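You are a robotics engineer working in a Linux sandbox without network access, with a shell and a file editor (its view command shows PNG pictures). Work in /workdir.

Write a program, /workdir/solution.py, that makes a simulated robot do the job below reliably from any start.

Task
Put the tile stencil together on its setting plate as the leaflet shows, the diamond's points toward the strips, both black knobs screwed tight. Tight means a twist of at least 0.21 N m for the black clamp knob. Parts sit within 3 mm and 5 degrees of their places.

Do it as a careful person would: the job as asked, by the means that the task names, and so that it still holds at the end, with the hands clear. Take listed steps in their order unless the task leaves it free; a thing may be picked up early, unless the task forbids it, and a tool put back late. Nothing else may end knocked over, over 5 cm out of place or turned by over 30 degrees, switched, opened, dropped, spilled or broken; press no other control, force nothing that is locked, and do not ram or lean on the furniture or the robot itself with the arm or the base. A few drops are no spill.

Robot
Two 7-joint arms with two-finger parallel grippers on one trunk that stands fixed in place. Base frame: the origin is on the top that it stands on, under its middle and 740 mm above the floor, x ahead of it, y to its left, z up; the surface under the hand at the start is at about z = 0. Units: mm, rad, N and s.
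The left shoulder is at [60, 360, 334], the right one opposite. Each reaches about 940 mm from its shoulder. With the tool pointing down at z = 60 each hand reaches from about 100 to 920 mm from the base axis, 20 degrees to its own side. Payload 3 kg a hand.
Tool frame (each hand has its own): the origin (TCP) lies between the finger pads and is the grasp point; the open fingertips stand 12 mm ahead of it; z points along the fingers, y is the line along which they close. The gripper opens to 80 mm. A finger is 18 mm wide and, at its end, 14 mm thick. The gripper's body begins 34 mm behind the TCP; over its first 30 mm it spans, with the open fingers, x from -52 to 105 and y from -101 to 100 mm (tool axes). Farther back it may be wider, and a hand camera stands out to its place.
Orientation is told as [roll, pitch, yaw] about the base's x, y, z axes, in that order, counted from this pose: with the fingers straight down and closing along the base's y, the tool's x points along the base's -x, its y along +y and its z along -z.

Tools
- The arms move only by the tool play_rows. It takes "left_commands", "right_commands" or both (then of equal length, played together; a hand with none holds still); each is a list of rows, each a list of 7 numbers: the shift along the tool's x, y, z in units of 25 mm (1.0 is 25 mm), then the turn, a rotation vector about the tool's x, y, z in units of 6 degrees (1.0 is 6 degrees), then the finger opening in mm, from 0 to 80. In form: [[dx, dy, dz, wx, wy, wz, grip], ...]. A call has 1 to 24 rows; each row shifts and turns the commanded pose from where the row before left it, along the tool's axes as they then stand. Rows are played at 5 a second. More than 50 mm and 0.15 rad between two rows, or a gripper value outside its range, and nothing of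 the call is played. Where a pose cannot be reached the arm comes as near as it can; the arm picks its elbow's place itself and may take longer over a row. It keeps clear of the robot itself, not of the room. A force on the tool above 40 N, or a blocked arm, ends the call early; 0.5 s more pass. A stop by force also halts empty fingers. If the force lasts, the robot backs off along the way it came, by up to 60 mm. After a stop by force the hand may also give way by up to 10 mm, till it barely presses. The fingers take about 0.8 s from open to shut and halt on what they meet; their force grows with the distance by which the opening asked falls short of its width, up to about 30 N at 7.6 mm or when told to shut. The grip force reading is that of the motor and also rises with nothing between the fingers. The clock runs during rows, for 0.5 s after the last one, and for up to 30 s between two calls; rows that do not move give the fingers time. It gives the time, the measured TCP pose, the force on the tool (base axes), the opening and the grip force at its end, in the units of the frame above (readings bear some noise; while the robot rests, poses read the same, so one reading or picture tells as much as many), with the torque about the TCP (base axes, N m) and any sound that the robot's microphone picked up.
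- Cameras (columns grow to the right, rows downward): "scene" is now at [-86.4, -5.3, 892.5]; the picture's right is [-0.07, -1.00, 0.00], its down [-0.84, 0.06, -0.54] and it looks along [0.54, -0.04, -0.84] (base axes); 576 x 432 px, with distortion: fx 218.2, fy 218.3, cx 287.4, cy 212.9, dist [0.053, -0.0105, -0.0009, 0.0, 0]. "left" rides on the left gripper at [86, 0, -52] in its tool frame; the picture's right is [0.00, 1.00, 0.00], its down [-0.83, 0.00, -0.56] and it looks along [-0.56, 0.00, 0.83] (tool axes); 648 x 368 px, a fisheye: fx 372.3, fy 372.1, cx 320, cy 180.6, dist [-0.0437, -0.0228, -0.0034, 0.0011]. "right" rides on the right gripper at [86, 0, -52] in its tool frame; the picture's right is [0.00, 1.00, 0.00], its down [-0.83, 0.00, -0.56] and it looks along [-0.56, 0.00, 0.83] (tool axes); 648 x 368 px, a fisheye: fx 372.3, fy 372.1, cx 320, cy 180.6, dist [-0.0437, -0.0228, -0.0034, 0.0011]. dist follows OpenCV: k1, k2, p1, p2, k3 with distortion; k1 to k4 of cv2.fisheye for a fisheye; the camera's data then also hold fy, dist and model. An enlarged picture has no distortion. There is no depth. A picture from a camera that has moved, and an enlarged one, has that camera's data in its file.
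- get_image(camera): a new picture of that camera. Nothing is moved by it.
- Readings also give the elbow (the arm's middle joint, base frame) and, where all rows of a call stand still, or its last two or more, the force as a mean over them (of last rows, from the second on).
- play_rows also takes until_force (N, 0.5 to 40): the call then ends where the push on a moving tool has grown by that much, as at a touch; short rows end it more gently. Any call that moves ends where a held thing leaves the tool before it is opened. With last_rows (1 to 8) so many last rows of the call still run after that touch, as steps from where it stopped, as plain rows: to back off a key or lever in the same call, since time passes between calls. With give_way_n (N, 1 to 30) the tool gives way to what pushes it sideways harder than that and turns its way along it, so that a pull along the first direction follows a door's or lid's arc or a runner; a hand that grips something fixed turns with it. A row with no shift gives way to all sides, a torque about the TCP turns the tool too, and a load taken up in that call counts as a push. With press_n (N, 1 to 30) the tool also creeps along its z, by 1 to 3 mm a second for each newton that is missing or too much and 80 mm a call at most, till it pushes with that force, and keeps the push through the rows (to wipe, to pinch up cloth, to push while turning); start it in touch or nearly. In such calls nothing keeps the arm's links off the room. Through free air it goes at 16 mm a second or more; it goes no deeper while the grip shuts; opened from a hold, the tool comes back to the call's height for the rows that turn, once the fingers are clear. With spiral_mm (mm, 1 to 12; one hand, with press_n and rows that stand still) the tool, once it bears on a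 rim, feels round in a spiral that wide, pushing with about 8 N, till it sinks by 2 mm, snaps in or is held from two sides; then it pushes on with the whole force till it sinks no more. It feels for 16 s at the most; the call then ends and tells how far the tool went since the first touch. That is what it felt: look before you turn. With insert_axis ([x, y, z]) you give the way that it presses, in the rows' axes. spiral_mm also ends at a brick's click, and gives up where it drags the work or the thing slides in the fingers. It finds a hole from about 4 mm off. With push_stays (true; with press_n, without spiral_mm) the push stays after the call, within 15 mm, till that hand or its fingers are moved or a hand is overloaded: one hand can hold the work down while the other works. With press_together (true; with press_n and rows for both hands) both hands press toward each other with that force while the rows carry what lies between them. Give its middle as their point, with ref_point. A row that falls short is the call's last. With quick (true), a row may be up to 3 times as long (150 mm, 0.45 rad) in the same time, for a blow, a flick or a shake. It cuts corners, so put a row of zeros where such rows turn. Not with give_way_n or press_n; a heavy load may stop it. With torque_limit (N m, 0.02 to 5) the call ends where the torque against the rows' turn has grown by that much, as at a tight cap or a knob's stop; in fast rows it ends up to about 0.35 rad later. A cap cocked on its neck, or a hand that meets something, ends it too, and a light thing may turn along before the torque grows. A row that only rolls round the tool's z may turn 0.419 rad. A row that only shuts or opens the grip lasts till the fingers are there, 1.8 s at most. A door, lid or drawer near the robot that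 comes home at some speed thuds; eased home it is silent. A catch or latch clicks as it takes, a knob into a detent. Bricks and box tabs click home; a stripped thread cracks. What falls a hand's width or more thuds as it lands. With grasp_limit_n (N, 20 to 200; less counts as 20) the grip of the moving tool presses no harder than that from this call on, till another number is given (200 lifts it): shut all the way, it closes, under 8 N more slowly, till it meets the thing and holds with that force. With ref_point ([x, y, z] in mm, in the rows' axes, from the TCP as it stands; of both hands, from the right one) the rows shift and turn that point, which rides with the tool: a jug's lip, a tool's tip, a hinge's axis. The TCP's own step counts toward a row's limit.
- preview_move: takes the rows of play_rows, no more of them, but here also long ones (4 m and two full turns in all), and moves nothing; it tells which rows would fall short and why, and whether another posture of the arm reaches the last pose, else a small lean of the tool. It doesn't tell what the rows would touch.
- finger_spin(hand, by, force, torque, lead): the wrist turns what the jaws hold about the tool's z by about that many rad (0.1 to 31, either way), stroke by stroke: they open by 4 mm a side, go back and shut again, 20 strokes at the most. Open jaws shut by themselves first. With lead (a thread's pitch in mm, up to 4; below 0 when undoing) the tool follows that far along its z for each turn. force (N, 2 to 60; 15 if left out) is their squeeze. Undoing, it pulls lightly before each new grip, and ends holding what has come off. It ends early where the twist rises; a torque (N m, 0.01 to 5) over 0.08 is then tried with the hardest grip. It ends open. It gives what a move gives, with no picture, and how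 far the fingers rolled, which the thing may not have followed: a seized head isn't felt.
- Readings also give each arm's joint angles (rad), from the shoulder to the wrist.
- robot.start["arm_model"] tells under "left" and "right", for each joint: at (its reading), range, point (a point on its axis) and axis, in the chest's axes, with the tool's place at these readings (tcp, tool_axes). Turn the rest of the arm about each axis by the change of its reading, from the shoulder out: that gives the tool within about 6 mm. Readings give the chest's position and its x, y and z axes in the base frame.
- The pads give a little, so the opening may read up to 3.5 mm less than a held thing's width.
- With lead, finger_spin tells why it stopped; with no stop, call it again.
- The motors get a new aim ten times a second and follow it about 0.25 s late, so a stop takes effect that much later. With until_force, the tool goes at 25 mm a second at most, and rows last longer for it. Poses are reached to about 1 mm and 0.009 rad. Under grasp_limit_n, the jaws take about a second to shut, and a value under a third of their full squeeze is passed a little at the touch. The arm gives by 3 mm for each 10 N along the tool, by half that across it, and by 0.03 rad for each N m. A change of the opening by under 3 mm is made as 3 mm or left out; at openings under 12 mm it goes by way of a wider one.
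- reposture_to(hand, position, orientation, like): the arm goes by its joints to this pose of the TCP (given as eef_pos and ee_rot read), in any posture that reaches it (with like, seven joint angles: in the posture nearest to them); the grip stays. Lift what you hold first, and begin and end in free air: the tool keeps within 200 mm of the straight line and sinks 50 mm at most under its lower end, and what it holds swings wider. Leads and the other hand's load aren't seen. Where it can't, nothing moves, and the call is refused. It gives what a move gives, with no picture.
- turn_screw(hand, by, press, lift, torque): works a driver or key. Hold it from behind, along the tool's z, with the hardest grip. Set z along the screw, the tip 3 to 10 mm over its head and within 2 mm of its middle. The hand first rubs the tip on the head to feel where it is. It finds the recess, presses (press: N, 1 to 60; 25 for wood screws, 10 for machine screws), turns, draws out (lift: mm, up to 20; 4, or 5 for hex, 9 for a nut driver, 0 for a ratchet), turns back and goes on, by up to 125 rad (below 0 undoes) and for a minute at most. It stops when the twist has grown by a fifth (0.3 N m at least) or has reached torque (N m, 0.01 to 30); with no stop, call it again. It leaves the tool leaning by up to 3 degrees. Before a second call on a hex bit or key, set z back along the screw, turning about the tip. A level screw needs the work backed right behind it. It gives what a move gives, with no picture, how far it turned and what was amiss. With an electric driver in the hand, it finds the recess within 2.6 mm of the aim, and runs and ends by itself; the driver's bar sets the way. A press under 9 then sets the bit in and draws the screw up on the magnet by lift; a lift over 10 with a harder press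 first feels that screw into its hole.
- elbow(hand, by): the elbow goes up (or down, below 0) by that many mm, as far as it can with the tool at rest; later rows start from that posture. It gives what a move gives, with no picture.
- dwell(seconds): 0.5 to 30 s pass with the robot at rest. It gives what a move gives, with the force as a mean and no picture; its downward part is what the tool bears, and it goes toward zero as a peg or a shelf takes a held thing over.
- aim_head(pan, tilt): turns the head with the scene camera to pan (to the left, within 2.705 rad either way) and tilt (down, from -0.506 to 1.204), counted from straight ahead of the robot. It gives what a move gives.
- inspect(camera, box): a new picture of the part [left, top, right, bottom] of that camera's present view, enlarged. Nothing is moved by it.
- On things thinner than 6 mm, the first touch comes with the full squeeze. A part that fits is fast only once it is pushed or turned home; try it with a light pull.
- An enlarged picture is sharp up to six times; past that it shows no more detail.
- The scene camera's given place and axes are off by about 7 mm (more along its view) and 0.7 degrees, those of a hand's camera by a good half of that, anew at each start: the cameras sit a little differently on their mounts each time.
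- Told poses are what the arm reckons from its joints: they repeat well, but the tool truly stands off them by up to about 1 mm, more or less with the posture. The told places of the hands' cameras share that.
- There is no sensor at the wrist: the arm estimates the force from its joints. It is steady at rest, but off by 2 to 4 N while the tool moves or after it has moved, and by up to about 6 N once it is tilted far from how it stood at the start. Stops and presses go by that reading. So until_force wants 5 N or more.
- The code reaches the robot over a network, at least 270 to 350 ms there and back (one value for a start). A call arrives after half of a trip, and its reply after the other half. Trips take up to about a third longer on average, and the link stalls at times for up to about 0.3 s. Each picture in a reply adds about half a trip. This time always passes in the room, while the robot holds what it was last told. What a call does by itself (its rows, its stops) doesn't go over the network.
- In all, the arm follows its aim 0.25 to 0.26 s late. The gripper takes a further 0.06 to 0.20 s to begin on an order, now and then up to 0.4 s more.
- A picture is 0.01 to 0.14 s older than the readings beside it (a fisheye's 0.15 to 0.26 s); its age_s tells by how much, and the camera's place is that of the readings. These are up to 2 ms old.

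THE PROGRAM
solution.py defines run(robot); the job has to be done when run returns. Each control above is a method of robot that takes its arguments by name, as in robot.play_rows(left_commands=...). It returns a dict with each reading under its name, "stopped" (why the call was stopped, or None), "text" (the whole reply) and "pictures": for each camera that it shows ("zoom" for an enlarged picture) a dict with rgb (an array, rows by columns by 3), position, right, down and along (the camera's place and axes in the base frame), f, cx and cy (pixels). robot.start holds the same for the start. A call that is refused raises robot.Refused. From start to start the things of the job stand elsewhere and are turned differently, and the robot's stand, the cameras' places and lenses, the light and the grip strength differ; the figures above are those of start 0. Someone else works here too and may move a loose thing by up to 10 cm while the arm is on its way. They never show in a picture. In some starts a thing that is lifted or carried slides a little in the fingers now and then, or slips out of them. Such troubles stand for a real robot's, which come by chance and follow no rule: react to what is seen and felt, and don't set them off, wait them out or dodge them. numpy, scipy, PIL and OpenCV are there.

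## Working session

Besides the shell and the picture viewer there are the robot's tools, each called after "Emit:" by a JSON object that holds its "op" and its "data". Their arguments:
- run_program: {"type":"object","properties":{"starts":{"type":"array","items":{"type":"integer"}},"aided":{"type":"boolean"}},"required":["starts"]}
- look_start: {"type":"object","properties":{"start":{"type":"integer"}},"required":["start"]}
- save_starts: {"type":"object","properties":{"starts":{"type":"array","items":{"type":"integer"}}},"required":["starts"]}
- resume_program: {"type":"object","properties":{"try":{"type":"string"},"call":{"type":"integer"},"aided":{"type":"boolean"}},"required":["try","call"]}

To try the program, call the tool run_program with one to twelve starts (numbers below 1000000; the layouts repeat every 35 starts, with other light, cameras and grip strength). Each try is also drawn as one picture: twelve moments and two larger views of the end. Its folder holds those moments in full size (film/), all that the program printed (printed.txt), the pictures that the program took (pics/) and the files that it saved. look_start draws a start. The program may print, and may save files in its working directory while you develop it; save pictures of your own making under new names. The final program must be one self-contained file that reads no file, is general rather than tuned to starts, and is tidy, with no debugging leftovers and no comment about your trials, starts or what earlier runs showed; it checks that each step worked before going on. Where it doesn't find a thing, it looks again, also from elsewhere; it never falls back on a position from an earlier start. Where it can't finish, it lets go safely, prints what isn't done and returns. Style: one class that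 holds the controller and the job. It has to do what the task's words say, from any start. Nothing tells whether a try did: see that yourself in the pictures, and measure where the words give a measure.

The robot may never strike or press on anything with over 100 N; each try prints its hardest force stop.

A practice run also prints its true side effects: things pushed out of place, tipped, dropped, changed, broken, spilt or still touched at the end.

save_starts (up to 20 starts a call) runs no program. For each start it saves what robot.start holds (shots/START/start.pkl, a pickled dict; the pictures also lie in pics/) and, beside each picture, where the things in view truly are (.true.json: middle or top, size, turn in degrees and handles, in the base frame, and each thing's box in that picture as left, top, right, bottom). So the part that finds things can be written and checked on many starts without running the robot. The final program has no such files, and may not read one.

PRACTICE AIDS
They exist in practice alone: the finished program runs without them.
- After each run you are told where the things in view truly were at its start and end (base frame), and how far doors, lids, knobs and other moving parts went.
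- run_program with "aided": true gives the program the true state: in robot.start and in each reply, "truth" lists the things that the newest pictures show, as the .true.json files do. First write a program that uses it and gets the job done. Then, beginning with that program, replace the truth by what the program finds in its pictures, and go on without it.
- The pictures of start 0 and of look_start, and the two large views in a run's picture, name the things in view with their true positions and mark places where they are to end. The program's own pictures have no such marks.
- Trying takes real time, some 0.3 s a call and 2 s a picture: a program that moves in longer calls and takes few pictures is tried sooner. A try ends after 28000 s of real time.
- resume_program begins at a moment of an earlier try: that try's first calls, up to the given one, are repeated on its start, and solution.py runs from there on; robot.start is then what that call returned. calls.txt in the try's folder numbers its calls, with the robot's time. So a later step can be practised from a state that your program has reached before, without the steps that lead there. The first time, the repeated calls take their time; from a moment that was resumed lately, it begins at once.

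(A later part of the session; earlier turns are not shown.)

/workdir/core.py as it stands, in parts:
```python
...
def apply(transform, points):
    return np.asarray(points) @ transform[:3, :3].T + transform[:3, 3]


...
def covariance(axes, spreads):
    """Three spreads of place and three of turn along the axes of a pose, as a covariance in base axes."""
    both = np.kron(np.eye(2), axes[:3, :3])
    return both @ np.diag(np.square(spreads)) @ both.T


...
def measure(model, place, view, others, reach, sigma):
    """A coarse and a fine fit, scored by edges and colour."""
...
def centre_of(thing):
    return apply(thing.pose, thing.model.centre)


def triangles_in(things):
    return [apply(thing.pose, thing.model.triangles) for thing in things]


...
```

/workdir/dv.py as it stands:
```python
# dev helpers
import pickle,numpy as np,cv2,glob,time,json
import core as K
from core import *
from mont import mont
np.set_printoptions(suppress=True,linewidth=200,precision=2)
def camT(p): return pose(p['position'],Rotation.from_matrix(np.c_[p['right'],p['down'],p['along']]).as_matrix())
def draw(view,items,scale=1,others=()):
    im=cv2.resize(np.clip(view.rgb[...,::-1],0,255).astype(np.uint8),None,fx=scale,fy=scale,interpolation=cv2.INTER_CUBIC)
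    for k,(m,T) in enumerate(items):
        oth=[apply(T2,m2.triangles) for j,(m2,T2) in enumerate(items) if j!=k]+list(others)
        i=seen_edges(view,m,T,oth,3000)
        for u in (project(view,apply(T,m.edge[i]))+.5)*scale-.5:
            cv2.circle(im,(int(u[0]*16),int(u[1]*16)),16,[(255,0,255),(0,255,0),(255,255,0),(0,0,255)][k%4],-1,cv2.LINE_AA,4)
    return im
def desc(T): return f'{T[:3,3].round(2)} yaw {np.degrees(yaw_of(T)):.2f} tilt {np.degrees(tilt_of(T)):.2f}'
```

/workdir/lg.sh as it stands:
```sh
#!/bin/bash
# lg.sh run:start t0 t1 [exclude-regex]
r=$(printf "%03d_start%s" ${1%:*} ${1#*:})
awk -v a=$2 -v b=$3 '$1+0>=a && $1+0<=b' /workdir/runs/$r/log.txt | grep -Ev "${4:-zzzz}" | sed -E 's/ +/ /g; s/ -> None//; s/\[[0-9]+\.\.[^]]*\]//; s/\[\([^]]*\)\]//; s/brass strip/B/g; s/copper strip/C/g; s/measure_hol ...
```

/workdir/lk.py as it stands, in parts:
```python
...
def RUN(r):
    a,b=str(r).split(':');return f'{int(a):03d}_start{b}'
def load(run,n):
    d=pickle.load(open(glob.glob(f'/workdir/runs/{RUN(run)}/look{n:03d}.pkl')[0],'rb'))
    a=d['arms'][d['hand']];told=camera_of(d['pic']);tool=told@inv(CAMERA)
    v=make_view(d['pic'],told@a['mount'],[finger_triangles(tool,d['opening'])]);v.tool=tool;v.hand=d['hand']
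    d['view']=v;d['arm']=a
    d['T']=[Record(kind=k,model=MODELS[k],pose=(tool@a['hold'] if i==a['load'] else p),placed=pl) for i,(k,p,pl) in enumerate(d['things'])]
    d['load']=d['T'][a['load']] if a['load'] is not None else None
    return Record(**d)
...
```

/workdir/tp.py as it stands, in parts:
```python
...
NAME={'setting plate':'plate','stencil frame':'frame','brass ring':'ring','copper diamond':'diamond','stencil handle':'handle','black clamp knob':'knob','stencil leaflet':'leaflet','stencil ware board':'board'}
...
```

```bash
cd /workdir; cat src/30_vision.py src/40_find.py
```

```text
# ---------------------------------------------------------------- pictures

def make_view(picture, camera, blockers=()):
    """A picture with the pose of its camera and the triangles that block its sight."""
    rgb = picture['rgb'].astype(np.float32)
    corner = 1.0 if picture.get('model') == 'fisheye' else 0.5
    return Record(rgb=cv2.GaussianBlur(rgb, (0, 0), 0.7), camera=camera, eye=camera[:3, 3],
                  focal=np.array([picture['f'], picture.get('fy', picture['f'])]),
                  middle=np.array([picture['cx'], picture['cy']]) - corner, size=np.array(rgb.shape[1::-1]),
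                  lens=picture.get('model'), dist=picture.get('dist'), blockers=list(blockers), colours=None)


def camera_of(picture):
    axes = np.c_[picture['right'], picture['down'], picture['along']]
    return pose(picture['position'], Rotation.from_matrix(axes).as_matrix())


def stitched(pictures):
    """Joins enlarged pictures of one camera at rest, evening out their exposure."""
    focal = np.mean([p['f'] for p in pictures])
    spans = [(np.array([(0, 0), p['rgb'].shape[1::-1]]) - (p['cx'], p['cy'])) * focal / p['f'] for p in pictures]
    low, high = np.min(spans, (0, 1)), np.max(spans, (0, 1))
    size = tuple((high - low).astype(int))
    total = np.zeros((*size[::-1], 4), np.float32)
    for picture, span in zip(pictures, spans):
        scale = focal / picture['f']
        warp = np.c_[np.eye(2) * scale, span[0] - low + (scale - 1) / 2]
        layer = np.dstack([picture['rgb'], np.ones(picture['rgb'].shape[:2])]).astype(np.float32)
        layer = cv2.warpAffine(layer, warp, size)
        shared = (layer[..., 3] > 0.99) & (total[..., 3] > 0.99)
        if shared.any():
            layer[..., :3] *= np.median((total[shared, :3] / total[shared, 3:] + 1) / (layer[shared, :3] + 1), 0)
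        total += layer
    return dict(pictures[0], rgb=total[..., :3] / np.maximum(total[..., 3:], 1e-3), f=focal, cx=-low[0], cy=-low[1])


def project(view, points):
    local = (points - view.eye) @ view.camera[:3, :3]
    plane = local[..., :2] / np.maximum(local[..., 2:], 1.0)
    if view.lens == 'fisheye':
        radius = np.maximum(norm(plane, axis=-1, keepdims=True), 1e-9)
        angle = np.arctan(radius)
        plane = plane * angle * np.polyval([*view.dist[::-1], 1], np.minimum(angle, 1.2) ** 2) / radius
    elif view.lens:
        squared = np.minimum((plane ** 2).sum(-1, keepdims=True), 4.0)
        plane = plane * np.polyval([view.dist[1], view.dist[0], 1], squared)
    return plane * view.focal + view.middle


def in_picture(view, pixels, margin=3):
    return ((pixels > margin) & (pixels < view.size - 1 - margin)).all(-1)


def sample(image, pixels):
    """Image values at a two-dimensional array of pixel places."""
    return cv2.remap(image, pixels.astype(np.float32), None, cv2.INTER_LINEAR, borderMode=cv2.BORDER_REPLICATE)


def hidden(eye, points, triangles):
    """Which of the points lie behind one of the triangles, seen from the eye."""
    rays = (points - eye).astype(np.float32)
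    if not len(rays):
        return np.zeros(0, bool)
    a, b, c = (triangles - eye).astype(np.float32).transpose(1, 0, 2)
    normal = np.cross(b - a, c - a)
    front = (normal * a).sum(1) < 0
    a, b, c, normal = a[front], b[front], c[front], normal[front]
    rays *= 1 - 0.5 / norm(rays, axis=1, keepdims=True)
    hit = rays @ normal.T < (normal * a).sum(1)
    for first, second in ((a, b), (b, c), (c, a)):
        hit &= rays @ np.cross(first, second).T <= 0
    return hit.any(1)


def thinned(items, most):
    return items[np.linspace(0, len(items) - 1, min(most, len(items))).astype(int)]


def seen_edges(view, model, place, others, most=600):
    """The indices of the model's edge samples that the view shows."""
    points = apply(place, model.edge)
    facing = np.einsum('nkd,nd->nk', model.flanks, (view.eye - points) @ place[:3, :3]) > 0
    keep = np.where(model.sharp, facing.any(1), facing[:, 0] != facing[:, 1])
    chosen = thinned(np.flatnonzero(keep & in_picture(view, project(view, points))), most)
    triangles = np.concatenate([apply(place, model.triangles), *others, *view.blockers])
    return chosen[~hidden(view.eye, points[chosen], triangles)]


def edge_matches(view, model, place, others, reach):
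    """For each visible edge sample, the picture's strongest edges within reach (mm) across it."""
    chosen = seen_edges(view, model, place, others)
    if len(chosen) < 8:
        return None
    points = apply(place, model.edge[chosen])
    pixels = project(view, points)
    along = unit(project(view, points + 0.1 * model.tangent[chosen] @ place[:3, :3].T) - pixels)
    across = along[:, ::-1] * (1, -1)
    scale = view.focal[0] / norm(points - view.eye, axis=1)
    half = int(np.clip(2 * reach * np.median(scale), 8, 120))
    line = pixels[:, None] + across[:, None] * (np.arange(-half - 2, half + 3) / 2)[None, :, None]
    profile = sum(sample(view.rgb, line + along[:, None] * shift) for shift in (-1.5, 0, 1.5)) / 3
    slope = norm(profile[:, 4:] - profile[:, :-4], axis=2)
    left, peak, right = slope[:, :-2], slope[:, 1:-1], slope[:, 2:]
    contrast = peak / (25 + profile[:, 3:-3].mean(2))
    strength = np.where((peak > left) & (peak >= right), contrast ** 2 / (contrast ** 2 + 0.15 ** 2), 0)
    strength *= np.minimum(1, 3 * peak / (peak.max(1, keepdims=True) + 1e-6))
    shift = (np.arange(1 - half, half) + (left - right) / np.minimum(2 * (left + right - 2 * peak), -1e-6)) / 2
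    best = np.argsort(-strength, axis=1)[:, :4]
    return Record(view=view, local=model.edge[chosen], across=across, scale=scale,
                  target=(pixels * across).sum(1)[:, None] + np.take_along_axis(shift, best, 1),
                  strength=np.take_along_axis(strength, best, 1))


def fit(model, place, views, others, reach, sigma, prior=None):
    """Moves a model until its edges lie on those of the pictures.

    sigma tells how far it may stand off the prior pose: six spreads in base axes, or their
    covariance. The result holds the pose and the share of edges that were met.
    """
    prior = place if prior is None else prior
    stiffness = inv(sigma if np.ndim(sigma) == 2 else np.diag(np.square(sigma)))
    result = Record(pose=place, met=0.0, count=0, information=np.zeros((6, 6)))
    for widths in (reach * np.geomspace(0.6, 0.2, 6), reach * np.geomspace(0.25, 0.03, 7)):
        matches = [m for m in (edge_matches(v, model, place, others, 2 * widths[0]) for v in views) if m]
        if not matches:
            return result
        for width in widths:
            centre = apply(place, model.centre)
            information, pull, met = np.zeros((6, 6)), np.zeros(6), []
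            for m in matches:
                points = apply(place, m.local)
                spots = (project(m.view, points + 0.1 * np.eye(4, 3, -1)[:, None]) * m.across).sum(2)
                slope = (spots[1:] - spots[0]).T / 0.1
                jacobian = np.c_[slope, np.cross(points - centre, slope)]
                miss = m.target - spots[0][:, None]
                spread = np.hypot(width * m.scale, 0.6)
                weight = m.strength * np.exp(-0.5 * (miss / spread[:, None]) ** 2)
                weight /= (0.2 + weight.sum(1, keepdims=True)) * 9 * spread[:, None] ** 2
                information += jacobian.T @ (jacobian * weight.sum(1)[:, None])
                pull += jacobian.T @ (weight * miss).sum(1)
                met.append((m.strength * np.exp(-0.5 * (miss / np.hypot(0.2 * m.scale, 0.6)[:, None]) ** 2)).max(1))
            step = np.linalg.solve(information + stiffness, pull + stiffness @ offset(place, prior, model.centre))
            place = nudged(place, step, centre)
        met = np.concatenate(met)
        result = Record(pose=place, met=met.mean(), count=len(met), information=information)
    return result


# ---------------------------------------------------------------- finding things

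def ramp(values, zero, one):
    return np.clip((values - zero) / (one - zero), 0, 1)


def colours_of(view):
    """How much each pixel looks like each material, from 0 to 1."""
    if view.colours is None:
        chroma = -np.diff(np.log(view.rgb + 4), axis=2)
        light = view.rgb.mean(2)
        spots = project(view, np.mgrid[100:520:6, -500:600:6, 6:7].reshape(3, -1).T)
        column, row = spots[in_picture(view, spots)].astype(int).T
        tint = chroma[row, column]
        wood = (np.abs(tint - 0.3) < 0.13).all(1) & (np.abs(tint[:, 0] - tint[:, 1]) < 0.1)
        cast, usual = 0, np.median(light)
        if wood.sum() > max(20, 0.1 * len(wood)):
            cast, usual = np.median(tint[wood], 0) - 0.3, np.median(light[row, column][wood])
        red, yellow = (chroma - cast).transpose(2, 0, 1)
        grey = ramp(yellow - red, 0.2, 0.11) * ramp(red, 0.22, 0.14)
        view.colours = {
            'brass': ramp(yellow, 0.41, 0.55) * ramp(red - 0.3 * yellow, 0.33, 0.26),
            'copper': ramp(yellow, 0.25, 0.36) * ramp(red - 0.3 * yellow, 0.25, 0.33),
            'board': ramp(np.hypot(red - 0.29, yellow - 0.29), 0.22, 0.13),
            'black': np.maximum(grey * ramp(light, 1.6 * usual, 1.2 * usual),
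                                ramp(light, 0.55 * usual, 0.35 * usual) * ramp(yellow, 0.5, 0.35)),
            'white': ramp(yellow - red, 0.2, 0.11) * ramp(red, 0.26, 0.19) * ramp(light, usual, 1.4 * usual)}
    return view.colours


def stances(kind):
    """The ways in which a thing may lie, as rotations."""
    def ways(tilt, spins, span, step):
        return [turn(Z * np.radians(yaw)) @ turn(X * np.radians(tilt)) @ turn(Z * np.radians(spin))
                for yaw in np.arange(-span / 2, span / 2, step) for spin in spins]

    if kind == 'ring':
        return [np.eye(3)] + ways(22, [0], 360, 45) + ways(90, [0], 180, 15)
    if kind == 'diamond':
        return ways(0, [0], 90, 10) + ways(25, range(0, 90, 15), 360, 45) + ways(90, [0], 180, 10)
    if kind == 'knob':
        return [np.eye(3), turn(X * np.pi)] + [r for tilt in (25, 58, 90, 150) for r in ways(tilt, [0], 360, 30)]
    if kind in ('board', 'leaflet'):
        return ways(0, [0], 40, 2)
    if kind == 'plate':
        return ways(0, [0], 90, 3)
    return ways(0, [0], 180, 3) + ([] if kind == 'frame' else ways(90, [0], 360, 3))


def silhouette(triangles, eye, level, corner, pixel, shape):
    """The shadow that triangles throw from the eye onto a level grid."""
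    facing = np.cross(triangles[:, 1] - triangles[:, 0], triangles[:, 2] - triangles[:, 0])
    rays = triangles[((eye - triangles[:, 0]) * facing).sum(1) > 0] - eye
    spots = eye[:2] + rays[..., :2] * (level - eye[2]) / np.minimum(rays[..., 2:], -1)
    image = np.zeros(shape, np.uint8)
    for triangle in np.clip((spots - corner) / pixel * 16, -1e6, 1e6).astype(np.int32):
        cv2.fillConvexPoly(image, triangle, 1, shift=4)
    return image


def colour_match(view, model, place, others):
    """How well the visible surface of a model has its colours, and how much of it is visible."""
    points = apply(place, model.skin)
    facing = (unit(view.eye - points) * (model.skin_normal @ place[:3, :3].T)).sum(1)
    chosen = thinned(np.flatnonzero(facing > 0), 400)
    whole = facing[chosen].sum()
    chosen = chosen[in_picture(view, project(view, points[chosen]))]
    own = apply(place, model.triangles)
    chosen = chosen[~hidden(view.eye, points[chosen], np.concatenate([own, *others, *view.blockers]))]
    total = 0.0
    for colour in set(model.skin_colour[chosen]):
        part = chosen[model.skin_colour[chosen] == colour]
        total += sample(colours_of(view)[colour], project(view, points[part])[None])[0] @ facing[part]
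    return total / (facing[chosen].sum() + 1e-6), facing[chosen].sum() / whole


def measure(model, place, view, others, reach, sigma):
    """A coarse and a fine fit, scored by edges and colour."""
    result = fit(model, place, [view], others, reach, sigma)
    result = fit(model, result.pose, [view], others, reach / 2, sigma, place)
    result.colour, result.share = colour_match(view, model, result.pose, others)
    result.score = result.met * min(1.0, 1.25 * result.colour) * min(1.0, 4 * result.share)
    return result


def new_thing(kind, place):
    return Record(kind=kind, model=MODELS[kind], pose=place, seat=None, tight=False)


def centre_of(thing):
    return apply(thing.pose, thing.model.centre)


def triangles_in(things):
    return [apply(thing.pose, thing.model.triangles) for thing in things]


def propose(kind, view, known, middle, span, floors):
    """Rough poses of a kind of thing that cover patches of its colour, the best first."""
    model = MODELS[kind]
    paint = np.max([image for name, image in colours_of(view).items() if np.mean(model.skin_colour == name) > 0.15], 0)
    pixel, level = np.clip(model.radius / 45, 0.8, 4.0), floors[0] + model.centre[2]
    half = int((1.2 * model.radius + 20) / pixel)
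    reach = np.broadcast_to(span, 2) + half * pixel
    corner = middle[:2] - reach
    grid = np.meshgrid(*(np.arange(low, low + 2 * size, pixel) for low, size in zip(corner, reach)))
    pixels = project(view, np.dstack([*grid, np.full_like(grid[0], level)]))
    field = (1.5 * sample(paint, pixels) - 0.5) * in_picture(view, pixels)
    cover = triangles_in(t for t in known if t.kind not in ('board', 'plate')) + view.blockers
    if cover:
        taken = silhouette(np.concatenate(cover), view.eye, level, corner, pixel, field.shape)
        field *= 1 - cv2.dilate(taken, np.ones((3, 3)))
    patches = cv2.morphologyEx((field > 0.25).astype(np.uint8), cv2.MORPH_CLOSE, np.ones((7, 7)))
    field = np.pad(field.astype(np.float32), half)
    proposals = []
    for left, top, width, height, area in cv2.connectedComponentsWithStats(patches)[2][1:]:
        if np.hypot(width, height) * pixel < 0.8 * model.radius or area < 60:
            continue
        spot = corner + pixel * np.array([left + width / 2, top + height / 2])
        window = field[top:top + height + 2 * half, left:left + width + 2 * half]
        for rotation, floor in itertools.product(stances(kind), floors):
            centre = rotation @ model.centre
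            z = floor + centre[2] - (model.corners @ rotation[2]).min()
            ratio = (view.eye[2] - z) / (view.eye[2] - level)
            place = pose(view.eye + ratio * (np.r_[spot, level] - view.eye) - centre, rotation)
            inside = silhouette(apply(place, model.triangles), view.eye, level, spot - half * pixel, pixel,
                                (2 * half + 1,) * 2)
            band = cv2.dilate(inside, np.ones((7, 7))) - inside
            template = inside / np.float32(inside.sum() + 1) - 0.6 * band / np.float32(band.sum() + 1)
            _, best, _, at = cv2.minMaxLoc(cv2.matchTemplate(window, template.astype(np.float32), cv2.TM_CCORR))
            place[:2, 3] += ratio * (corner + pixel * (np.array([left, top]) + at) - spot)
            if best > 0.2 and (np.abs(apply(place, model.centre) - middle)[:2] < span).all():
                proposals.append((best, place))
    proposals = sorted(proposals, key=lambda p: -p[0])[:50]
    return [place for _, place in sorted(proposals, key=lambda p: -p[0] - colour_match(view, model, p[1], [])[0])]


def leeway(kind, place):
    """How far a thing may stand off a rough pose. An upright strip is taken to be plumb."""
    if kind in ('board', 'leaflet', 'plate'):
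        return 20, 20, 8, 0.01, 0.01, 0.5
    if 'strip' in kind and tilt_of(place) < 0.3:
        return covariance(place, (20, 20, 5, 0.003, 0.02, 0.5))
    return 20, 20, 8, 0.3, 0.3, 0.5


def find(kind, view, known, middle, span, floors=(6.0,), guesses=()):
    """The best match of a kind of thing within span of a place that no known thing accounts for."""
    model, others = MODELS[kind], triangles_in(t for t in known if t.kind != 'board')
    best = Record(pose=None, score=0.0, share=0.0)
    for rank, place in enumerate([*guesses, *propose(kind, view, known, np.array(middle, float), span, floors)[:10]]):
        result = measure(model, place, view, others, np.clip(model.radius / 18, 3, 8), leeway(kind, place))
        tilt = tilt_of(result.pose)
        result.score *= 1 + 0.08 * (tilt < 0.07) + 0.1 * (tilt < 0.7) + 0.05 * (rank < len(guesses))
        centre = apply(result.pose, model.centre)
        if result.score > best.score and all(t.kind != kind or norm(centre_of(t) - centre) > 15 for t in known):
            best = result
    return best
```

```bash
cd /workdir; grep -n "RAISED\|sound\|#" runs/015_start59/log.txt | cut -c1-200 | head -40; cat th.py; cat lk.py; cat tp.py
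```

```text
208: 272.4     # 163 play_rows stopped in row 4 (left hand): the held thing left the tool; the commanded pose is now the measured one |  
209: 274.9     travel RAISED Setback('the left arm did not get through: stopped in row 4 (left hand): the held thing left the tool; the commanded pose is now the measured one')
210: 274.9   insert RAISED Setback('the left arm did not get through: stopped in row 4 (left hand): the held thing left the tool; the commanded pose is now the measured one')
211: 274.9 install RAISED Setback('the left arm did not get through: stopped in row 4 (left hand): the held thing left the tool; the commanded pose is now the measured one')
235: 304.8   approach RAISED Setback('found no way to take the copper strip')
236: 304.8 install RAISED Setback('found no way to take the copper strip')
259: 337.1   approach RAISED Setback('found no way to take the copper strip')
260: 337.1 install RAISED Setback('found no way to take the copper strip')
279: 342.6   approach RAISED Setback('found no way to take the copper strip')
280: 342.6 install RAISED Setback('found no way to take the copper strip')
303: 374.8   approach RAISED Setback('found no way to take the copper strip')
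304: 374.8 install RAISED Setback('found no way to take the copper strip')
323: 380.4   approach RAISED Setback('found no way to take the copper strip')
324: 380.4 install RAISED Setback('found no way to take the copper strip')
347: 411.9   approach RAISED Setback('found no way to take the copper strip')
348: 411.9 install RAISED Setback('found no way to take the copper strip')
367: 417.5   approach RAISED Setback('found no way to take the copper strip')
368: 417.5 install RAISED Setback('found no way to take the copper strip')
391: 448.1   approach RAISED Setback('found no way to take the copper strip')
392: 448.1 install RAISED Setback('found no way to take the copper strip')
411: 453.6   approach RAISED Setback('found no way to take the copper strip')
412: 453.6 install RAISED Setback('found no way to take the copper strip')
435: 484.5   approach RAISED Setback('found no way to take the copper strip')
436: 484.5 install RAISED Setback('found no way to take the copper strip')
455: 490.5   approach RAISED Setback('found no way to take the copper strip')
456: 490.5 install RAISED Setback('found no way to take the copper strip')
# changes of the true centre of the load in the tool frame (slides), and moved things
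from lk import *
from tp import NAME
for run in sys.argv[1:]:
  last=None;out=[];prev={}
  for f in sorted(glob.glob(f'runs/{RUN(run)}/look*.pkl')):
    n=int(f[-7:-4]);d=load(run,n)
    if d.load is None: last=None;continue
    if not d.truth: continue
    c=centre_of(d.load);tr=[t for t in d.truth if NAME.get(t['name'],t['name'])==d.load.kind]
    if not tr: continue
    t=min(tr,key=lambda t:norm(t['centre']-c));true=apply(inv(d.view.tool),t['centre']);est=apply(d.arm['hold'],d.load.model.centre)
    dt=t['tilt']-np.degrees(tilt_of(d.load.pose))
    if norm(true-est)>1.9 or abs(dt)>2: out.append(f"{n} {d.load.kind[:6]} {(true-est).round(1)} dt{dt:.0f}"+('' if last is None else f' chg{norm(true-last):.1f}'))
    last=true
  print(run,'; '.join(out))
# view logged looks: python3 lk.py run out cols scale n...
from dv import *
import sys
def RUN(r):
    a,b=str(r).split(':');return f'{int(a):03d}_start{b}'
def load(run,n):
    d=pickle.load(open(glob.glob(f'/workdir/runs/{RUN(run)}/look{n:03d}.pkl')[0],'rb'))
    a=d['arms'][d['hand']];told=camera_of(d['pic']);tool=told@inv(CAMERA)
    v=make_view(d['pic'],told@a['mount'],[finger_triangles(tool,d['opening'])]);v.tool=tool;v.hand=d['hand']
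    d['view']=v;d['arm']=a
    d['T']=[Record(kind=k,model=MODELS[k],pose=(tool@a['hold'] if i==a['load'] else p),placed=pl) for i,(k,p,pl) in enumerate(d['things'])]
    d['load']=d['T'][a['load']] if a['load'] is not None else None
    return Record(**d)
if __name__=='__main__':
    run,out,cols,scale=sys.argv[1],sys.argv[2],int(sys.argv[3]),float(sys.argv[4]);ims=[]
    for n in sys.argv[5:]:
        over=n.endswith('o');d=load(run,int(n.rstrip('o')))
        im=draw(d.view,[(t.model,t.pose) for t in d.T if t.kind not in('board','leaflet')] if over else [],scale,d.view.blockers)
        if not over: im=cv2.resize(d.pic['rgb'][...,::-1],None,fx=scale,fy=scale,interpolation=cv2.INTER_AREA if scale<1 else cv2.INTER_CUBIC)
        cv2.putText(im,n,(4,14),0,.5,(255,255,255),1);ims.append(im)
    while len(ims)%cols: ims.append(ims[0]*0)
    cv2.imwrite(f'v/{out}.png',np.vstack([np.hstack(ims[i:i+cols]) for i in range(0,len(ims),cols)]))
# offline planner test on saved truths
from dv import *
import sys,hooks
from hooks import short
NAME={'setting plate':'plate','stencil frame':'frame','brass ring':'ring','copper diamond':'diamond','stencil handle':'handle','black clamp knob':'knob','stencil leaflet':'leaflet','stencil ware board':'board'}
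def world(s):
    st=pickle.load(open(f'shots/{s}/start.pkl','rb'));j=StencilJob(Record(start=st))
    t=json.load(open(f'shots/{s}/pics/000_scene.true.json'));th=t['things'] if isinstance(t,dict) else t
    for x in sorted(th,key=lambda x:'board' not in x['name']):
        k=NAME.get(x['name'],x['name']);m=MODELS[k];c=np.array(x['centre']);yaw=np.radians(x['yaw'])
        if k in('board','leaflet'): yaw+=np.pi/2
        R=turn(Z*yaw)
        if x['tilt']>=45: R=R@turn(X*np.radians(x['tilt']))
        elif x['tilt']: R=turn(Y*np.radians(x['tilt'])*(-1 if c[0]<300 else 1))@R
        T=pose(c-R@m.centre,R)
        if k=='leaflet': T=flat(c[0]-96.5,c[1],0,yaw)
        elif k=='board': T=flat(c[0],c[1],0,yaw)
        else: T=j.settled(k,T,c+Z*1000,12)
        j.things.append(new_thing(k,T))
    if j.thing('board') is None: j.things.append(new_thing('board',flat(353,j.thing('leaflet').pose[1,3],0)))
    j.things+=[new_thing('holder',t.pose) for t in j.things if 'strip' in t.kind]
    for h in HANDS: j.arms[h].parked=True;j.arms[h].at=forward(j.arms[h],READY)[0];j.state[h+'_joint angles']=READY
    return j
if __name__=='__main__':
  for s in map(int,sys.argv[1:]):
    j=world(s);line='';t0=time.time()
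    for kind,part in PARTS.items():
        for seat in part.seats:
            for n in range(4):
                t=time.time();p=next(j.plans(j.loose(kind),seat),None) if j.loose(kind) else None
                if p is None: line+=f'{kind} NONE{[centre_of(t).round() for t in j.loose(kind)]}; ';break
                for h in HANDS: j.arms[h].parked=h!=p.hand
                line+=f'{kind[:3]} {p.hand[0]}{180-np.degrees(tilt_of(p.grasp)):.0f}'+(f'({time.time()-t:.0f}s)' if time.time()-t>4 else '')
                c,local,lift=j.best_seating(p.hand,p.thing,p.grasp,seat,{})
                if local is None:
                    rest=j.best_rest(p.hand,p.thing,p.grasp,{})[1]@inv(p.grasp);tl=np.degrees(tilt_of(rest));line+=f' rest{tl:.0f}> '
                    rest=canonical(kind,rest)
                    if 100<tl<110: rest=j.settled(kind,rest@pose(rotation=turn(Y*np.radians(15))),rest[:3,3]+Z*1000,10);assert abs(np.degrees(tilt_of(rest))-90)<2
                    p.thing.pose=rest if tl>45 else flat(*rest[:2,3],12,yaw_of(rest));continue
                p.thing.pose=j.base_for(kind).pose@local;p.thing.seat=seat;line+=f'/{lift:.0f}; ';break
    print(s,f'{time.time()-t0:.0f}s',line)
```

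```bash
cd /workdir; for s in 52 48 38 35 40 44; do echo "== $s"; grep -n "RAISED" runs/015_start$s/log.txt | grep -v "install RAISED" | cut -c1-150; grep -c hand_over runs/015_start$s/log.txt; done
```

```text
== 52
95: 143.4   insert RAISED Setback('the frame would not go in')
158: 204.4   insert RAISED Setback('the frame would not go in')
316: 387.3     measure_hold RAISED Setback('the copper strip has slid in the fingers')
317: 387.3   take RAISED Setback('the copper strip has slid in the fingers')
384: 461.5       measure_hold RAISED Setback('the copper strip has slid in the fingers')
385: 461.5     line_up RAISED Setback('the copper strip has slid in the fingers')
386: 461.5   insert RAISED Setback('the copper strip has slid in the fingers')
0
== 48
57: 118.4     travel RAISED Setback('the right arm did not get through: stopped in row 4 (right hand): the held thing left the tool; the commanded pos
58: 118.4   insert RAISED Setback('the right arm did not get through: stopped in row 4 (right hand): the held thing left the tool; the commanded pose 
229: 326.5       measure_hold RAISED Setback('the copper strip has slid in the fingers')
230: 326.5     line_up RAISED Setback('the copper strip has slid in the fingers')
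231: 326.5   insert RAISED Setback('the copper strip has slid in the fingers')
266: 371.3       measure_hold RAISED Setback('the copper strip has slid in the fingers')
267: 371.3     line_up RAISED Setback('the copper strip has slid in the fingers')
268: 371.3   insert RAISED Setback('the copper strip has slid in the fingers')
371: 508.3   take RAISED Setback('the left arm did not get through: stopped in row 8 (left hand): the held thing left the tool; the commanded pose is 
384: 534.9   examine RAISED Setback('the ring is not where it was')
404: 597.7   take RAISED Setback('the fingers missed the ring')
582: 780.2     travel RAISED Setback('the left arm did not get through: stopped in row 7 (left hand): the held thing left the tool; the commanded pose
583: 780.2   insert RAISED Setback('the left arm did not get through: stopped in row 7 (left hand): the held thing left the tool; the commanded pose i
606: 825.9     travel RAISED Setback('the left arm did not get through: stopped in row 4 (left hand): the held thing left the tool; the commanded pose
607: 825.9   insert RAISED Setback('the left arm did not get through: stopped in row 4 (left hand): the held thing left the tool; the commanded pose i
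0
== 38
244: 331.7     measure_hold RAISED Setback('the copper strip has slid in the fingers')
245: 331.7   take RAISED Setback('the copper strip has slid in the fingers')
447: 554.7   take RAISED Setback('the fingers missed the diamond')
0
== 35
381: 469.6   take RAISED Setback('the fingers missed the diamond')
490: 576.5   take RAISED Setback('the fingers met something on the way to the knob')
0
== 40
96: 154.3   insert RAISED Setback('the frame would not go in')
159: 220.9   insert RAISED Setback('the frame would not go in')
0
== 44
0
```

```bash
cd /workdir; export OMP_NUM_THREADS=1 OPENBLAS_NUM_THREADS=1; ./lg.sh 15:52 372 390; echo; ./lg.sh 15:52 435 462; echo;  ./lg.sh 15:48 300 327; echo; ./lg.sh 15:38 318 332; timeout 300 python3 th.py 15:52 15:48 15:38
```

```text
 374.8 travel right (373.3,278.2,148.4 y-89.7 t179.4) -> True 
 374.8 look right -> view59 call 231 q[ 0.83 0.73 0.35 1.53 -0.29 0.93 -0.3 ] F[-0.7, 0.2, 0.4] 
 374.8 observe C(303.1,314.2,12.8 y90.3 t0.6) view59 25 -> True C(303.2,314.3,12.4 y89.8 t0.4) n11 met 0.59 col 0.99 sh 0.94 
 374.8 observe handle(485.4,338.7,12.0 y-76.7 t0.4) view59 15 -> True handle(485.4,339.2,11.9 y-76.8 t0.4) n11 met 0.55 col 0.84 sh 0.94 
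 374.8 = examine -> C(303.2,314.3,12.4 y89.8 t0.4) [1.8s]
 374.8 approach C(303.2,314.3,12.4 y89.8 t0.4) 
 379.1 travel right (303.2,309.9,78.8 y-90.2 t179.6)  -> True 
 379.1 = approach -> plan[right C(303.2,314.3,12.4 y89.8 t0.4) tool(303.2,310.2,33.8 y-90.2 t179.6) grasp(-4.0,0.0,21.5 y180.0 t180.0)] 
 379.1 take plan[right C(303.2,314.3,12.4 y89.8 t0.4) tool(303.2,310.2,33.8 y-90.2 t179.6) grasp(-4.0,0.0,21.5 y180.0 t180.0)]
 382.7 feel right (303.2,310.2,33.8 y-90.2 t179.6) -> 0.83 at(303.2,310.2,33.8 y-90.2 t179.6) F[-0.3, 0.2, 2.4] 
 384.4 set_grip right 0.00 -> 2.60 
 384.4 look right -> view60 call 237 q[ 0.97 0.95 0.31 1.46 -0.35 0.79 -0.16] F[0.0, 0.1, 2.6] 
 384.4 gauge_strip right hold(-3.4,-0.0,21.7 y179.9 t179.7) n1 met 0.53 col 0.97 sh 0.54 
 387.3 look right -> view61 call 239 q[ 0.95 0.85 0.33 1.49 -0.33 0.85 -0.17] F[0.6, 0.5, -0.5] 
 387.3 measure_hold RAISED Setback('the C has slid in the fingers')
 387.3 take RAISED Setback('the C has slid in the fingers')
 387.3 install RAISED Setback('the C has slid in the fingers')
 389.6 put_down right

 435.7 set_grip right 15.60 -> 15.70 
 437.5 confirm C(354.9,145.4,18.5 y-0.5 t0.0)  right (358.5,145.2,41.2 y-0.4 t179.7)
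 439.5 travel right (391.0,214.7,154.6 y-0.4 t179.7) -> True 
 439.5 look right -> view68 call 272 q[ 0.73 0.58 0.35 1.75 -0.25 0.85 -1.93] F[-0.7, -0.1, 0.3] 
 439.5 mb view68 -> True frame(355.0,121.6,18.5 y89.4 t0.2) n1 met 0.56 col 0.88 sh 0.85 
 439.5 measure_in_seat C(354.9,145.4,18.5 y-0.5 t0.0)  view68 -> there True h0.9 tw0.0 scores 0.56 0.67 0.67 0.63 0.62 0.67 0.62 0.60 0.68 0.21 0.16 0.13 sh0.86 
 439.5 = confirm -> True 
 439.5 install C 
 439.5 examine C 
 444.4 travel right (481.7,-102.2,153.2 y-89.8 t165.0) -> True 
 444.4 look right -> view69 call 275 q[ 0.67 0.2 -0.06 2.3 -0.29 0.82 -0.76] F[1.2, 1.6, -0.2] 
 444.4 observe C(411.7,-100.8,12.4 y90.2 t0.0) view69 25 -> True C(412.4,-100.9,12.0 y89.9 t0.1) n11 met 0.63 col 0.99 sh 1.00 
 444.4 = examine -> C(412.4,-100.9,12.0 y89.9 t0.1) 
 444.4 approach C(412.4,-100.9,12.0 y89.9 t0.1) 
 447.9 travel right (412.4,-91.1,77.7 y-90.1 t164.9)  -> True 
 447.9 = approach -> plan[right C(412.4,-100.9,12.0 y89.9 t0.1) tool(412.4,-102.8,34.3 y-90.1 t164.9) grasp(-1.9,0.0,22.3 y180.0 t165.0)] 
 447.9 take plan[right C(412.4,-100.9,12.0 y89.9 t0.1) tool(412.4,-102.8,34.3 y-90.1 t164.9) grasp(-1.9,0.0,22.3 y180.0 t165.0)]
 451.4 feel right (412.4,-102.8,34.3 y-90.1 t164.9) -> 0.34 at(412.4,-102.8,34.3 y-90.1 t164.9) F[0.8, 1.4, 0.5] 
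 453.2 set_grip right 0.00 -> 2.60 
 453.2 look right -> view70 call 281 q[ 0.76 0.39 -0.09 2.45 -0.37 0.5 -0.56] F[0.6, 1.4, 1.7] 
 453.2 gauge_strip right hold(-7.0,-0.4,21.0 y-179.9 t164.9) n1 met 0.78 col 1.00 sh 0.55 
 456.1 look right -> view71 call 283 q[ 0.75 0.26 -0.06 2.46 -0.33 0.62 -0.59] F[-0.2, -0.1, -2.1] 
 456.1 mh view71 hold(-7.0,-0.4,20.9 y-179.9 t164.9) world(413.2,-91.7,60.1 y89.8 t0.6) n1 met 0.70 col 1.00 sh 0.55 
 456.1 insert right 
 461.5 travel right (353.4,97.9,82.6 y179.7 t165.0)  -> True 
 461.5 line_up right (-24.0,0.0,0.0 y-90.0 t0.0)
 461.5 look right -> view72 call 286 q[0.94 0.46 0.01 2.12 0.33 0.73 0.69] F[-0.3, 0.7, 0.3] 
 461.5 measure_hold RAISED Setback('the C has slid in the fingers')
 461.5 line_up RAISED Setback('the C has slid in the fingers')
 461.5 insert RAISED Setback('the C has slid in the fingers')
 461.5 install RAISED Setback('the C has slid in the fingers')

 301.9 travel right (490.4,3.8,154.9 y-94.0 t179.7) -> True 
 301.9 look right -> view36 call 162 q[ 0.62 0.3 0.08 2.17 -0.04 0.68 -0.77] F[-0.2, 1.4, 1.0] 
 301.9 mb view36 -> True frame(398.8,44.7,19.2 y86.0 t0.2) n1 met 0.68 col 0.90 sh 0.83 
 301.9 measure_in_seat B(422.7,43.1,18.9 y-94.0 t0.0)  view36 -> there True h0.1 tw0.0 scores 0.68 0.69 0.69 0.69 0.69 0.68 0.62 0.67 0.63 0.19 0.15 0.12 sh0.96 
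 301.9 = confirm -> True 
 301.9 install C 
 301.9 examine C 
 306.4 travel right (373.2,278.6,148.3 y-89.7 t179.5) -> True 
 306.4 look right -> view37 call 165 q[ 0.99 0.7 0.15 1.52 -0.12 0.92 -0.4 ] F[1.6, 1.1, 0.5] 
 306.4 observe C(303.1,314.5,12.6 y90.3 t0.5) view37 25 -> True C(302.3,314.6,12.1 y89.9 t0.1) n11 met 0.73 col 0.99 sh 0.95 
 306.4 = examine -> C(302.3,314.6,12.1 y89.9 t0.1) 
 306.4 approach C(302.3,314.6,12.1 y89.9 t0.1) 
 309.9 travel right (302.3,310.5,78.6 y-90.1 t179.9)  -> True 
 309.9 = approach -> plan[right C(302.3,314.6,12.1 y89.9 t0.1) tool(302.3,310.6,33.6 y-90.1 t179.9) grasp(-4.0,0.0,21.5 y180.0 t180.0)] 
 309.9 take plan[right C(302.3,314.6,12.1 y89.9 t0.1) tool(302.3,310.6,33.6 y-90.1 t179.9) grasp(-4.0,0.0,21.5 y180.0 t180.0)]
 313.6 feel right (302.3,310.6,33.6 y-90.1 t179.9) -> 0.83 at(302.3,310.6,33.6 y-90.1 t179.9) F[1.1, 3.2, 0.4] 
 315.2 set_grip right 0.00 -> 2.40 
 315.2 look right -> view38 call 171 q[ 1.1 0.92 0.14 1.47 -0.16 0.76 -0.26] F[1.0, 3.1, 0.6] 
 315.2 gauge_strip right hold(-3.8,0.2,22.1 y179.9 t179.8) n1 met 0.82 col 0.94 sh 0.62 
 318.3 look right -> view39 call 173 q[ 1.12 0.82 0.13 1.5 -0.13 0.83 -0.28] F[-1.7, 1.1, -1.4] 
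 318.3 mh view39 hold(-3.8,0.1,22.1 y180.0 t179.8) world(302.4,313.8,61.0 y90.1 t0.3) n1 met 0.77 col 0.93 sh 0.62 
 318.3 insert right 
 324.1 travel right (396.6,68.8,83.3 y176.0 t180.0)  -> True 
 324.1 line_up right (24.0,0.0,0.0 y-90.0 t0.0)
 324.1 look right -> view40 call 176 q[ 1.12 0.43 -0.2 2.23 0.17 0.5 0.85] F[-0.8, 0.6, 0.7] 
 324.1 mh view40 hold(-3.9,0.1,22.1 y179.9 t179.8) world(400.2,69.0,61.2 y-4.2 t0.3) n1 met 0.79 col 0.89 sh 0.62 
 324.1 mb view40 -> True frame(398.0,45.7,19.3 y85.5 t0.2) n1 met 0.70 col 0.91 sh 0.71 
 326.5 look right -> view41 call 178 q[ 1.11 0.47 -0.18 2.22 0.19 0.46 0.85] F[0.1, 2.9, 0.0] 
 326.5 measure_hold RAISED Setback('the C has slid in the fingers')
 326.5 line_up RAISED Setback('the C has slid in the fingers')
 326.5 insert RAISED Setback('the C has slid in the fingers')
 326.5 install RAISED Setback('the C has slid in the fingers')

 320.1 travel right (373.4,330.0,148.3 y-89.7 t179.5) -> True 
 320.1 look right -> view41 call 175 q[ 0.9 0.9 0.38 1.23 -0.34 1.07 -0.28] F[0.8, 0.2, 1.4] 
 320.1 observe C(303.2,365.9,12.6 y-89.7 t0.5) view41 25 -> True C(302.7,365.4,12.0 y-89.9 t0.0) n11 met 0.61 col 0.99 sh 0.94 
 320.1 = examine -> C(302.7,365.4,12.0 y-89.9 t0.0) [1.1s]
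 320.1 approach C(302.7,365.4,12.0 y-89.9 t0.0) 
 323.5 travel right (302.7,361.4,78.5 y-89.9 t180.0)  -> True 
 323.5 = approach -> plan[right C(302.7,365.4,12.0 y-89.9 t0.0) tool(302.7,361.4,33.5 y-89.9 t180.0) grasp(4.0,-0.0,21.5 y-0.0 t180.0)] 
 323.5 take plan[right C(302.7,365.4,12.0 y-89.9 t0.0) tool(302.7,361.4,33.5 y-89.9 t180.0) grasp(4.0,-0.0,21.5 y-0.0 t180.0)]
 327.2 feel right (302.7,361.4,33.5 y-89.9 t180.0) -> 1.11 at(302.7,361.4,33.5 y-89.9 t180.0) F[-0.3, -0.9, 1.0] 
 328.8 set_grip right 0.00 -> 2.30 
 328.8 look right -> view42 call 181 q[ 1.03 1.12 0.34 1.13 -0.38 0.95 -0.16] F[1.9, 0.5, 3.2] 
 328.8 gauge_strip right hold(-4.3,0.0,22.9 y-0.0 t179.9) n1 met 0.63 col 0.99 sh 0.51 
 331.7 look right -> view43 call 183 q[ 1.01 1.02 0.36 1.18 -0.36 1. -0.16] F[-0.5, -0.6, -0.5] 
 331.7 measure_hold RAISED Setback('the C has slid in the fingers')
 331.7 take RAISED Setback('the C has slid in the fingers')
 331.7 install RAISED Setback('the C has slid in the fingers')
15:52 36 frame [-1.4  0.1  1.4] dt-0 chg0.9; 40 frame [0.3 0.5 3.5] dt2; 47 brass  [-1.   0.   1.6] dt-1; 54 brass  [-1.3 -0.8  1.3] dt-0; 109 handle [-1.9  0.8  0.4] dt-1
15:48 15 frame [-1.1  0.7  1.6] dt1; 16 frame [-1.1  0.7  1.5] dt-0 chg0.3; 18 frame [-0.9  0.8  1.4] dt-0 chg0.6; 47 copper [-1.8 -0.3  0.9] dt-0 chg1.2; 52 copper [-1.2 -1.2  1.4] dt-0 chg0.4; 111 knob [-1.3 -0.4  0.8] dt5 chg2.0; 116 knob [-1.7 -0.8  0.5] dt-0 chg0.6; 121 knob [ 1.9  0.2 -0.2] dt-1
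15:38 26 brass  [-1.6  0.9  0.7] dt-0 chg0.8; 27 brass  [-1.5  1.2  0.3] dt-0 chg0.4; 28 brass  [-1.9  0.9  0.2] dt-0 chg0.5; 75 diamon [-2.8 -0.   1. ] dt-1; 76 diamon [ 0.3  1.8 -0.6] dt-0 chg2.7; 88 knob [-1.6 -0.7  0.9] dt-0 chg2.4; 89 knob [-1.9 -1.2  0.7] dt-0 chg0.6; 92 knob [-3.3  0.7  2.5] dt1
```

```bash
cd /workdir; export OMP_NUM_THREADS=1 OPENBLAS_NUM_THREADS=1; cat > t10.py <<'E'
from lk import *
from tp import NAME
for run in sys.argv[1:]:
  print(run)
  for f in sorted(glob.glob(f'runs/{RUN(run)}/look*.pkl')):
    n=int(f[-7:-4]);d=load(run,n)
    if d.load is None or 'copper' not in d.load.kind or not d.truth: continue
    c=centre_of(d.load);tr=[t for t in d.truth if t['name']==d.load.kind]
    if not tr: continue
    t=min(tr,key=lambda t:norm(t['centre']-c));true=apply(inv(d.view.tool),t['centre'])
    fh=d.arm['first_hold']
    if fh is None: fh=d.arm['hold']
    place=d.view.tool@fh
    others=triangles_in(x for x in d.T if x is not d.load and x.kind!='board')
    r=measure(d.load.model,place,d.view,others,4,covariance(place,(3,0.5,0.1,0.008,0.001,0.008)))
    print(' ',n,'true',true.round(1),'tilt',t['tilt'],'first',apply(fh,d.load.model.centre).round(1),'fit',apply(inv(d.view.tool)@r.pose,d.load.model.centre).round(1),f'met {r.met:.2f}')
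E
timeout 300 python3 t10.py 15:52 15:48 15:38
```

```text
15:52
  60 true [-4.3  0.  11.1] tilt 1 first [-5.  -0.2 11.6] fit [-3.4 -0.1 11.6] met 0.52
  61 true [-3.8 -0.4 11.2] tilt 1 first [-3.4 -0.1 10.7] fit [-1.1 -0.1 10.7] met 0.43
  63 true [-4.7  0.3 12.1] tilt 0 first [-3.4 -0.1 10.7] fit [-3.5 -0.  10.7] met 0.59
  64 true [-4.4  0.4 11.9] tilt 0 first [-3.6 -0.1 11.7] fit [-3.6 -0.3 11.7] met 0.48
  65 true [-3.7 -0.1 11.8] tilt 0 first [-3.6 -0.1 11.7] fit [-3.6 -0.1 11.7] met 0.52
  66 true [-3.9 -0.8 12.2] tilt 0 first [-3.6 -0.1 11.7] fit [-3.6 -0.  11.7] met 0.55
  67 true [-3.6 -0.8 11.9] tilt 1 first [-3.6 -0.1 11.7] fit [-3.5 -0.1 11.7] met 0.54
  70 true [-5.3 -0.2 10. ] tilt 0 first [-3.6 -0.1 11.7] fit [-0.5 -0.2 11.7] met 0.71
  71 true [-4.8 -0.3 10.2] tilt 0 first [-4.1 -0.3 10.3] fit [-4.2 -0.3 10.3] met 0.70
  72 true [-5.1  1.2 10.5] tilt 1 first [-4.1 -0.3 10.3] fit [-3.1 -0.4 10.6] met 0.67
  74 true [-3.  -0.3 11.8] tilt 0 first [-4.1 -0.3 10.3] fit [-6.  -0.2  9.8] met 0.50
  75 true [-3.4 -0.6 11.9] tilt 0 first [-2.3 -0.1 11.6] fit [-2.3 -0.3 11.6] met 0.48
  76 true [-2.7  0.8 11.3] tilt 1 first [-2.3 -0.1 11.6] fit [-2.4 -0.3 11.6] met 0.68
  77 true [-2.6  0.8 11.8] tilt 1 first [-2.3 -0.1 11.6] fit [-2.3 -0.4 11.6] met 0.72
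15:48
  38 true [-4.6 -1.  11.2] tilt 0 first [-3.6  0.1 11. ] fit [-4.1  0.1 11. ] met 0.82
  39 true [-5.  -0.4 11. ] tilt 0 first [-3.9  0.2 11.1] fit [-3.8  0.1 11.1] met 0.77
  40 true [-4.6  0.2 11.3] tilt 0 first [-3.9  0.2 11.1] fit [-3.9  0.1 11.1] met 0.79
  41 true [-4.9 -0.3 11.2] tilt 0 first [-3.9  0.2 11.1] fit [-2.1  0.1 11.1] met 0.74
  43 true [-3.9 -0.3 11.6] tilt 0 first [-3.9  0.2 11.1] fit [-3.1 -0.  11.1] met 0.79
  44 true [-4.1 -0.5 11.2] tilt 0 first [-3.2 -0.  11.5] fit [-3.2  0.1 11.5] met 0.76
  45 true [-3.9  0.  12.3] tilt 0 first [-3.2 -0.  11.5] fit [-3.2  0.1 11.5] met 0.78
  46 true [-3.8  0.  12. ] tilt 0 first [-3.2 -0.  11.5] fit [-3.1  0.  11.5] met 0.78
  47 true [-4.9 -0.3 12.4] tilt 0 first [-3.2 -0.  11.5] fit [-1.3  0.  11.5] met 0.77
  49 true [-5.2  0.  10.9] tilt 1 first [-3.8 -0.1 11.2] fit [-3.9  0.  11.2] met 0.82
  50 true [-4.7  0.1 10.6] tilt 1 first [-3.8  0.  10.9] fit [-3.8 -0.  10.8] met 0.66
  51 true [-4.9 -1.1 11.9] tilt 0 first [-3.8  0.  10.9] fit [-3.5 -0.  10.8] met 0.75
  52 true [-4.7 -1.2 12.3] tilt 0 first [-3.8  0.  10.9] fit [-3.5  0.  10.8] met 0.71
  55 true [-5.2  0.3 10.5] tilt 1 first [-3.8  0.  10.9] fit [-3.8  0.  10.8] met 0.83
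  56 true [-4.6  0.3 10.2] tilt 1 first [-3.6  0.  10.6] fit [-3.7 -0.1 10.5] met 0.64
  57 true [-3.3  1.3 11. ] tilt 0 first [-3.6  0.  10.6] fit [-3.7 -0.1 10.5] met 0.69
  58 true [-2.9  0.7 10.9] tilt 0 first [-3.6  0.  10.6] fit [-3.6 -0.1 10.5] met 0.76
  59 true [-2.8  1.  10.6] tilt 0 first [-3.6  0.  10.6] fit [-3.6 -0.1 10.5] met 0.76
15:38
  32 true [-5.8  0.4 11. ] tilt 1 first [-3.2 -0.1 10.8] fit [-0.7 -0.2 10.8] met 0.71
  33 true [-5.4  0.5 11. ] tilt 1 first [-4.4 -0.1 10.6] fit [-4.4  0.  10.6] met 0.71
  34 true [-5.4 -0.9 10.7] tilt 1 first [-4.4 -0.1 10.6] fit [-4.6 -0.  10.6] met 0.78
  35 true [-5.8 -0.9 11.3] tilt 1 first [-4.4 -0.1 10.6] fit [-4.3 -0.1 10.7] met 0.77
  36 true [-5.9 -0.4 11.3] tilt 1 first [-4.4 -0.1 10.6] fit [-4.4 -0.1 10.6] met 0.78
  37 true [-5.8 -1.  11.2] tilt 1 first [-4.4 -0.1 10.6] fit [-4.5 -0.1 10.6] met 0.77
  38 true [-5.6 -1.  10.9] tilt 1 first [-4.4 -0.1 10.6] fit [-4.5 -0.1 10.6] met 0.79
  39 true [-5.7 -1.  10.4] tilt 1 first [-4.4 -0.1 10.6] fit [-4.6 -0.  10.6] met 0.76
  42 true [-3.7  0.1 11.9] tilt 1 first [-2.8 -0.  10.9] fit [-0.4 -0.1 10.2] met 0.48
  43 true [-4.   0.5 12. ] tilt 0 first [-4.3  0.  11.9] fit [-2.8  0.  11.9] met 0.61
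  45 true [-3.2  0.2 10.7] tilt 0 first [-4.3  0.  11.9] fit [-3.9 -0.  11.9] met 0.67
  46 true [-3.1 -0.3 10.3] tilt 0 first [-3.3 -0.1 10.7] fit [-3.3 -0.1 10.7] met 0.60
  47 true [-3.3 -0.9 10.3] tilt 0 first [-3.3 -0.1 10.7] fit [-3.3 -0.  10.7] met 0.74
  48 true [-3.7 -0.9 10.3] tilt 0 first [-3.3 -0.1 10.7] fit [-3.3 -0.  10.7] met 0.72
```

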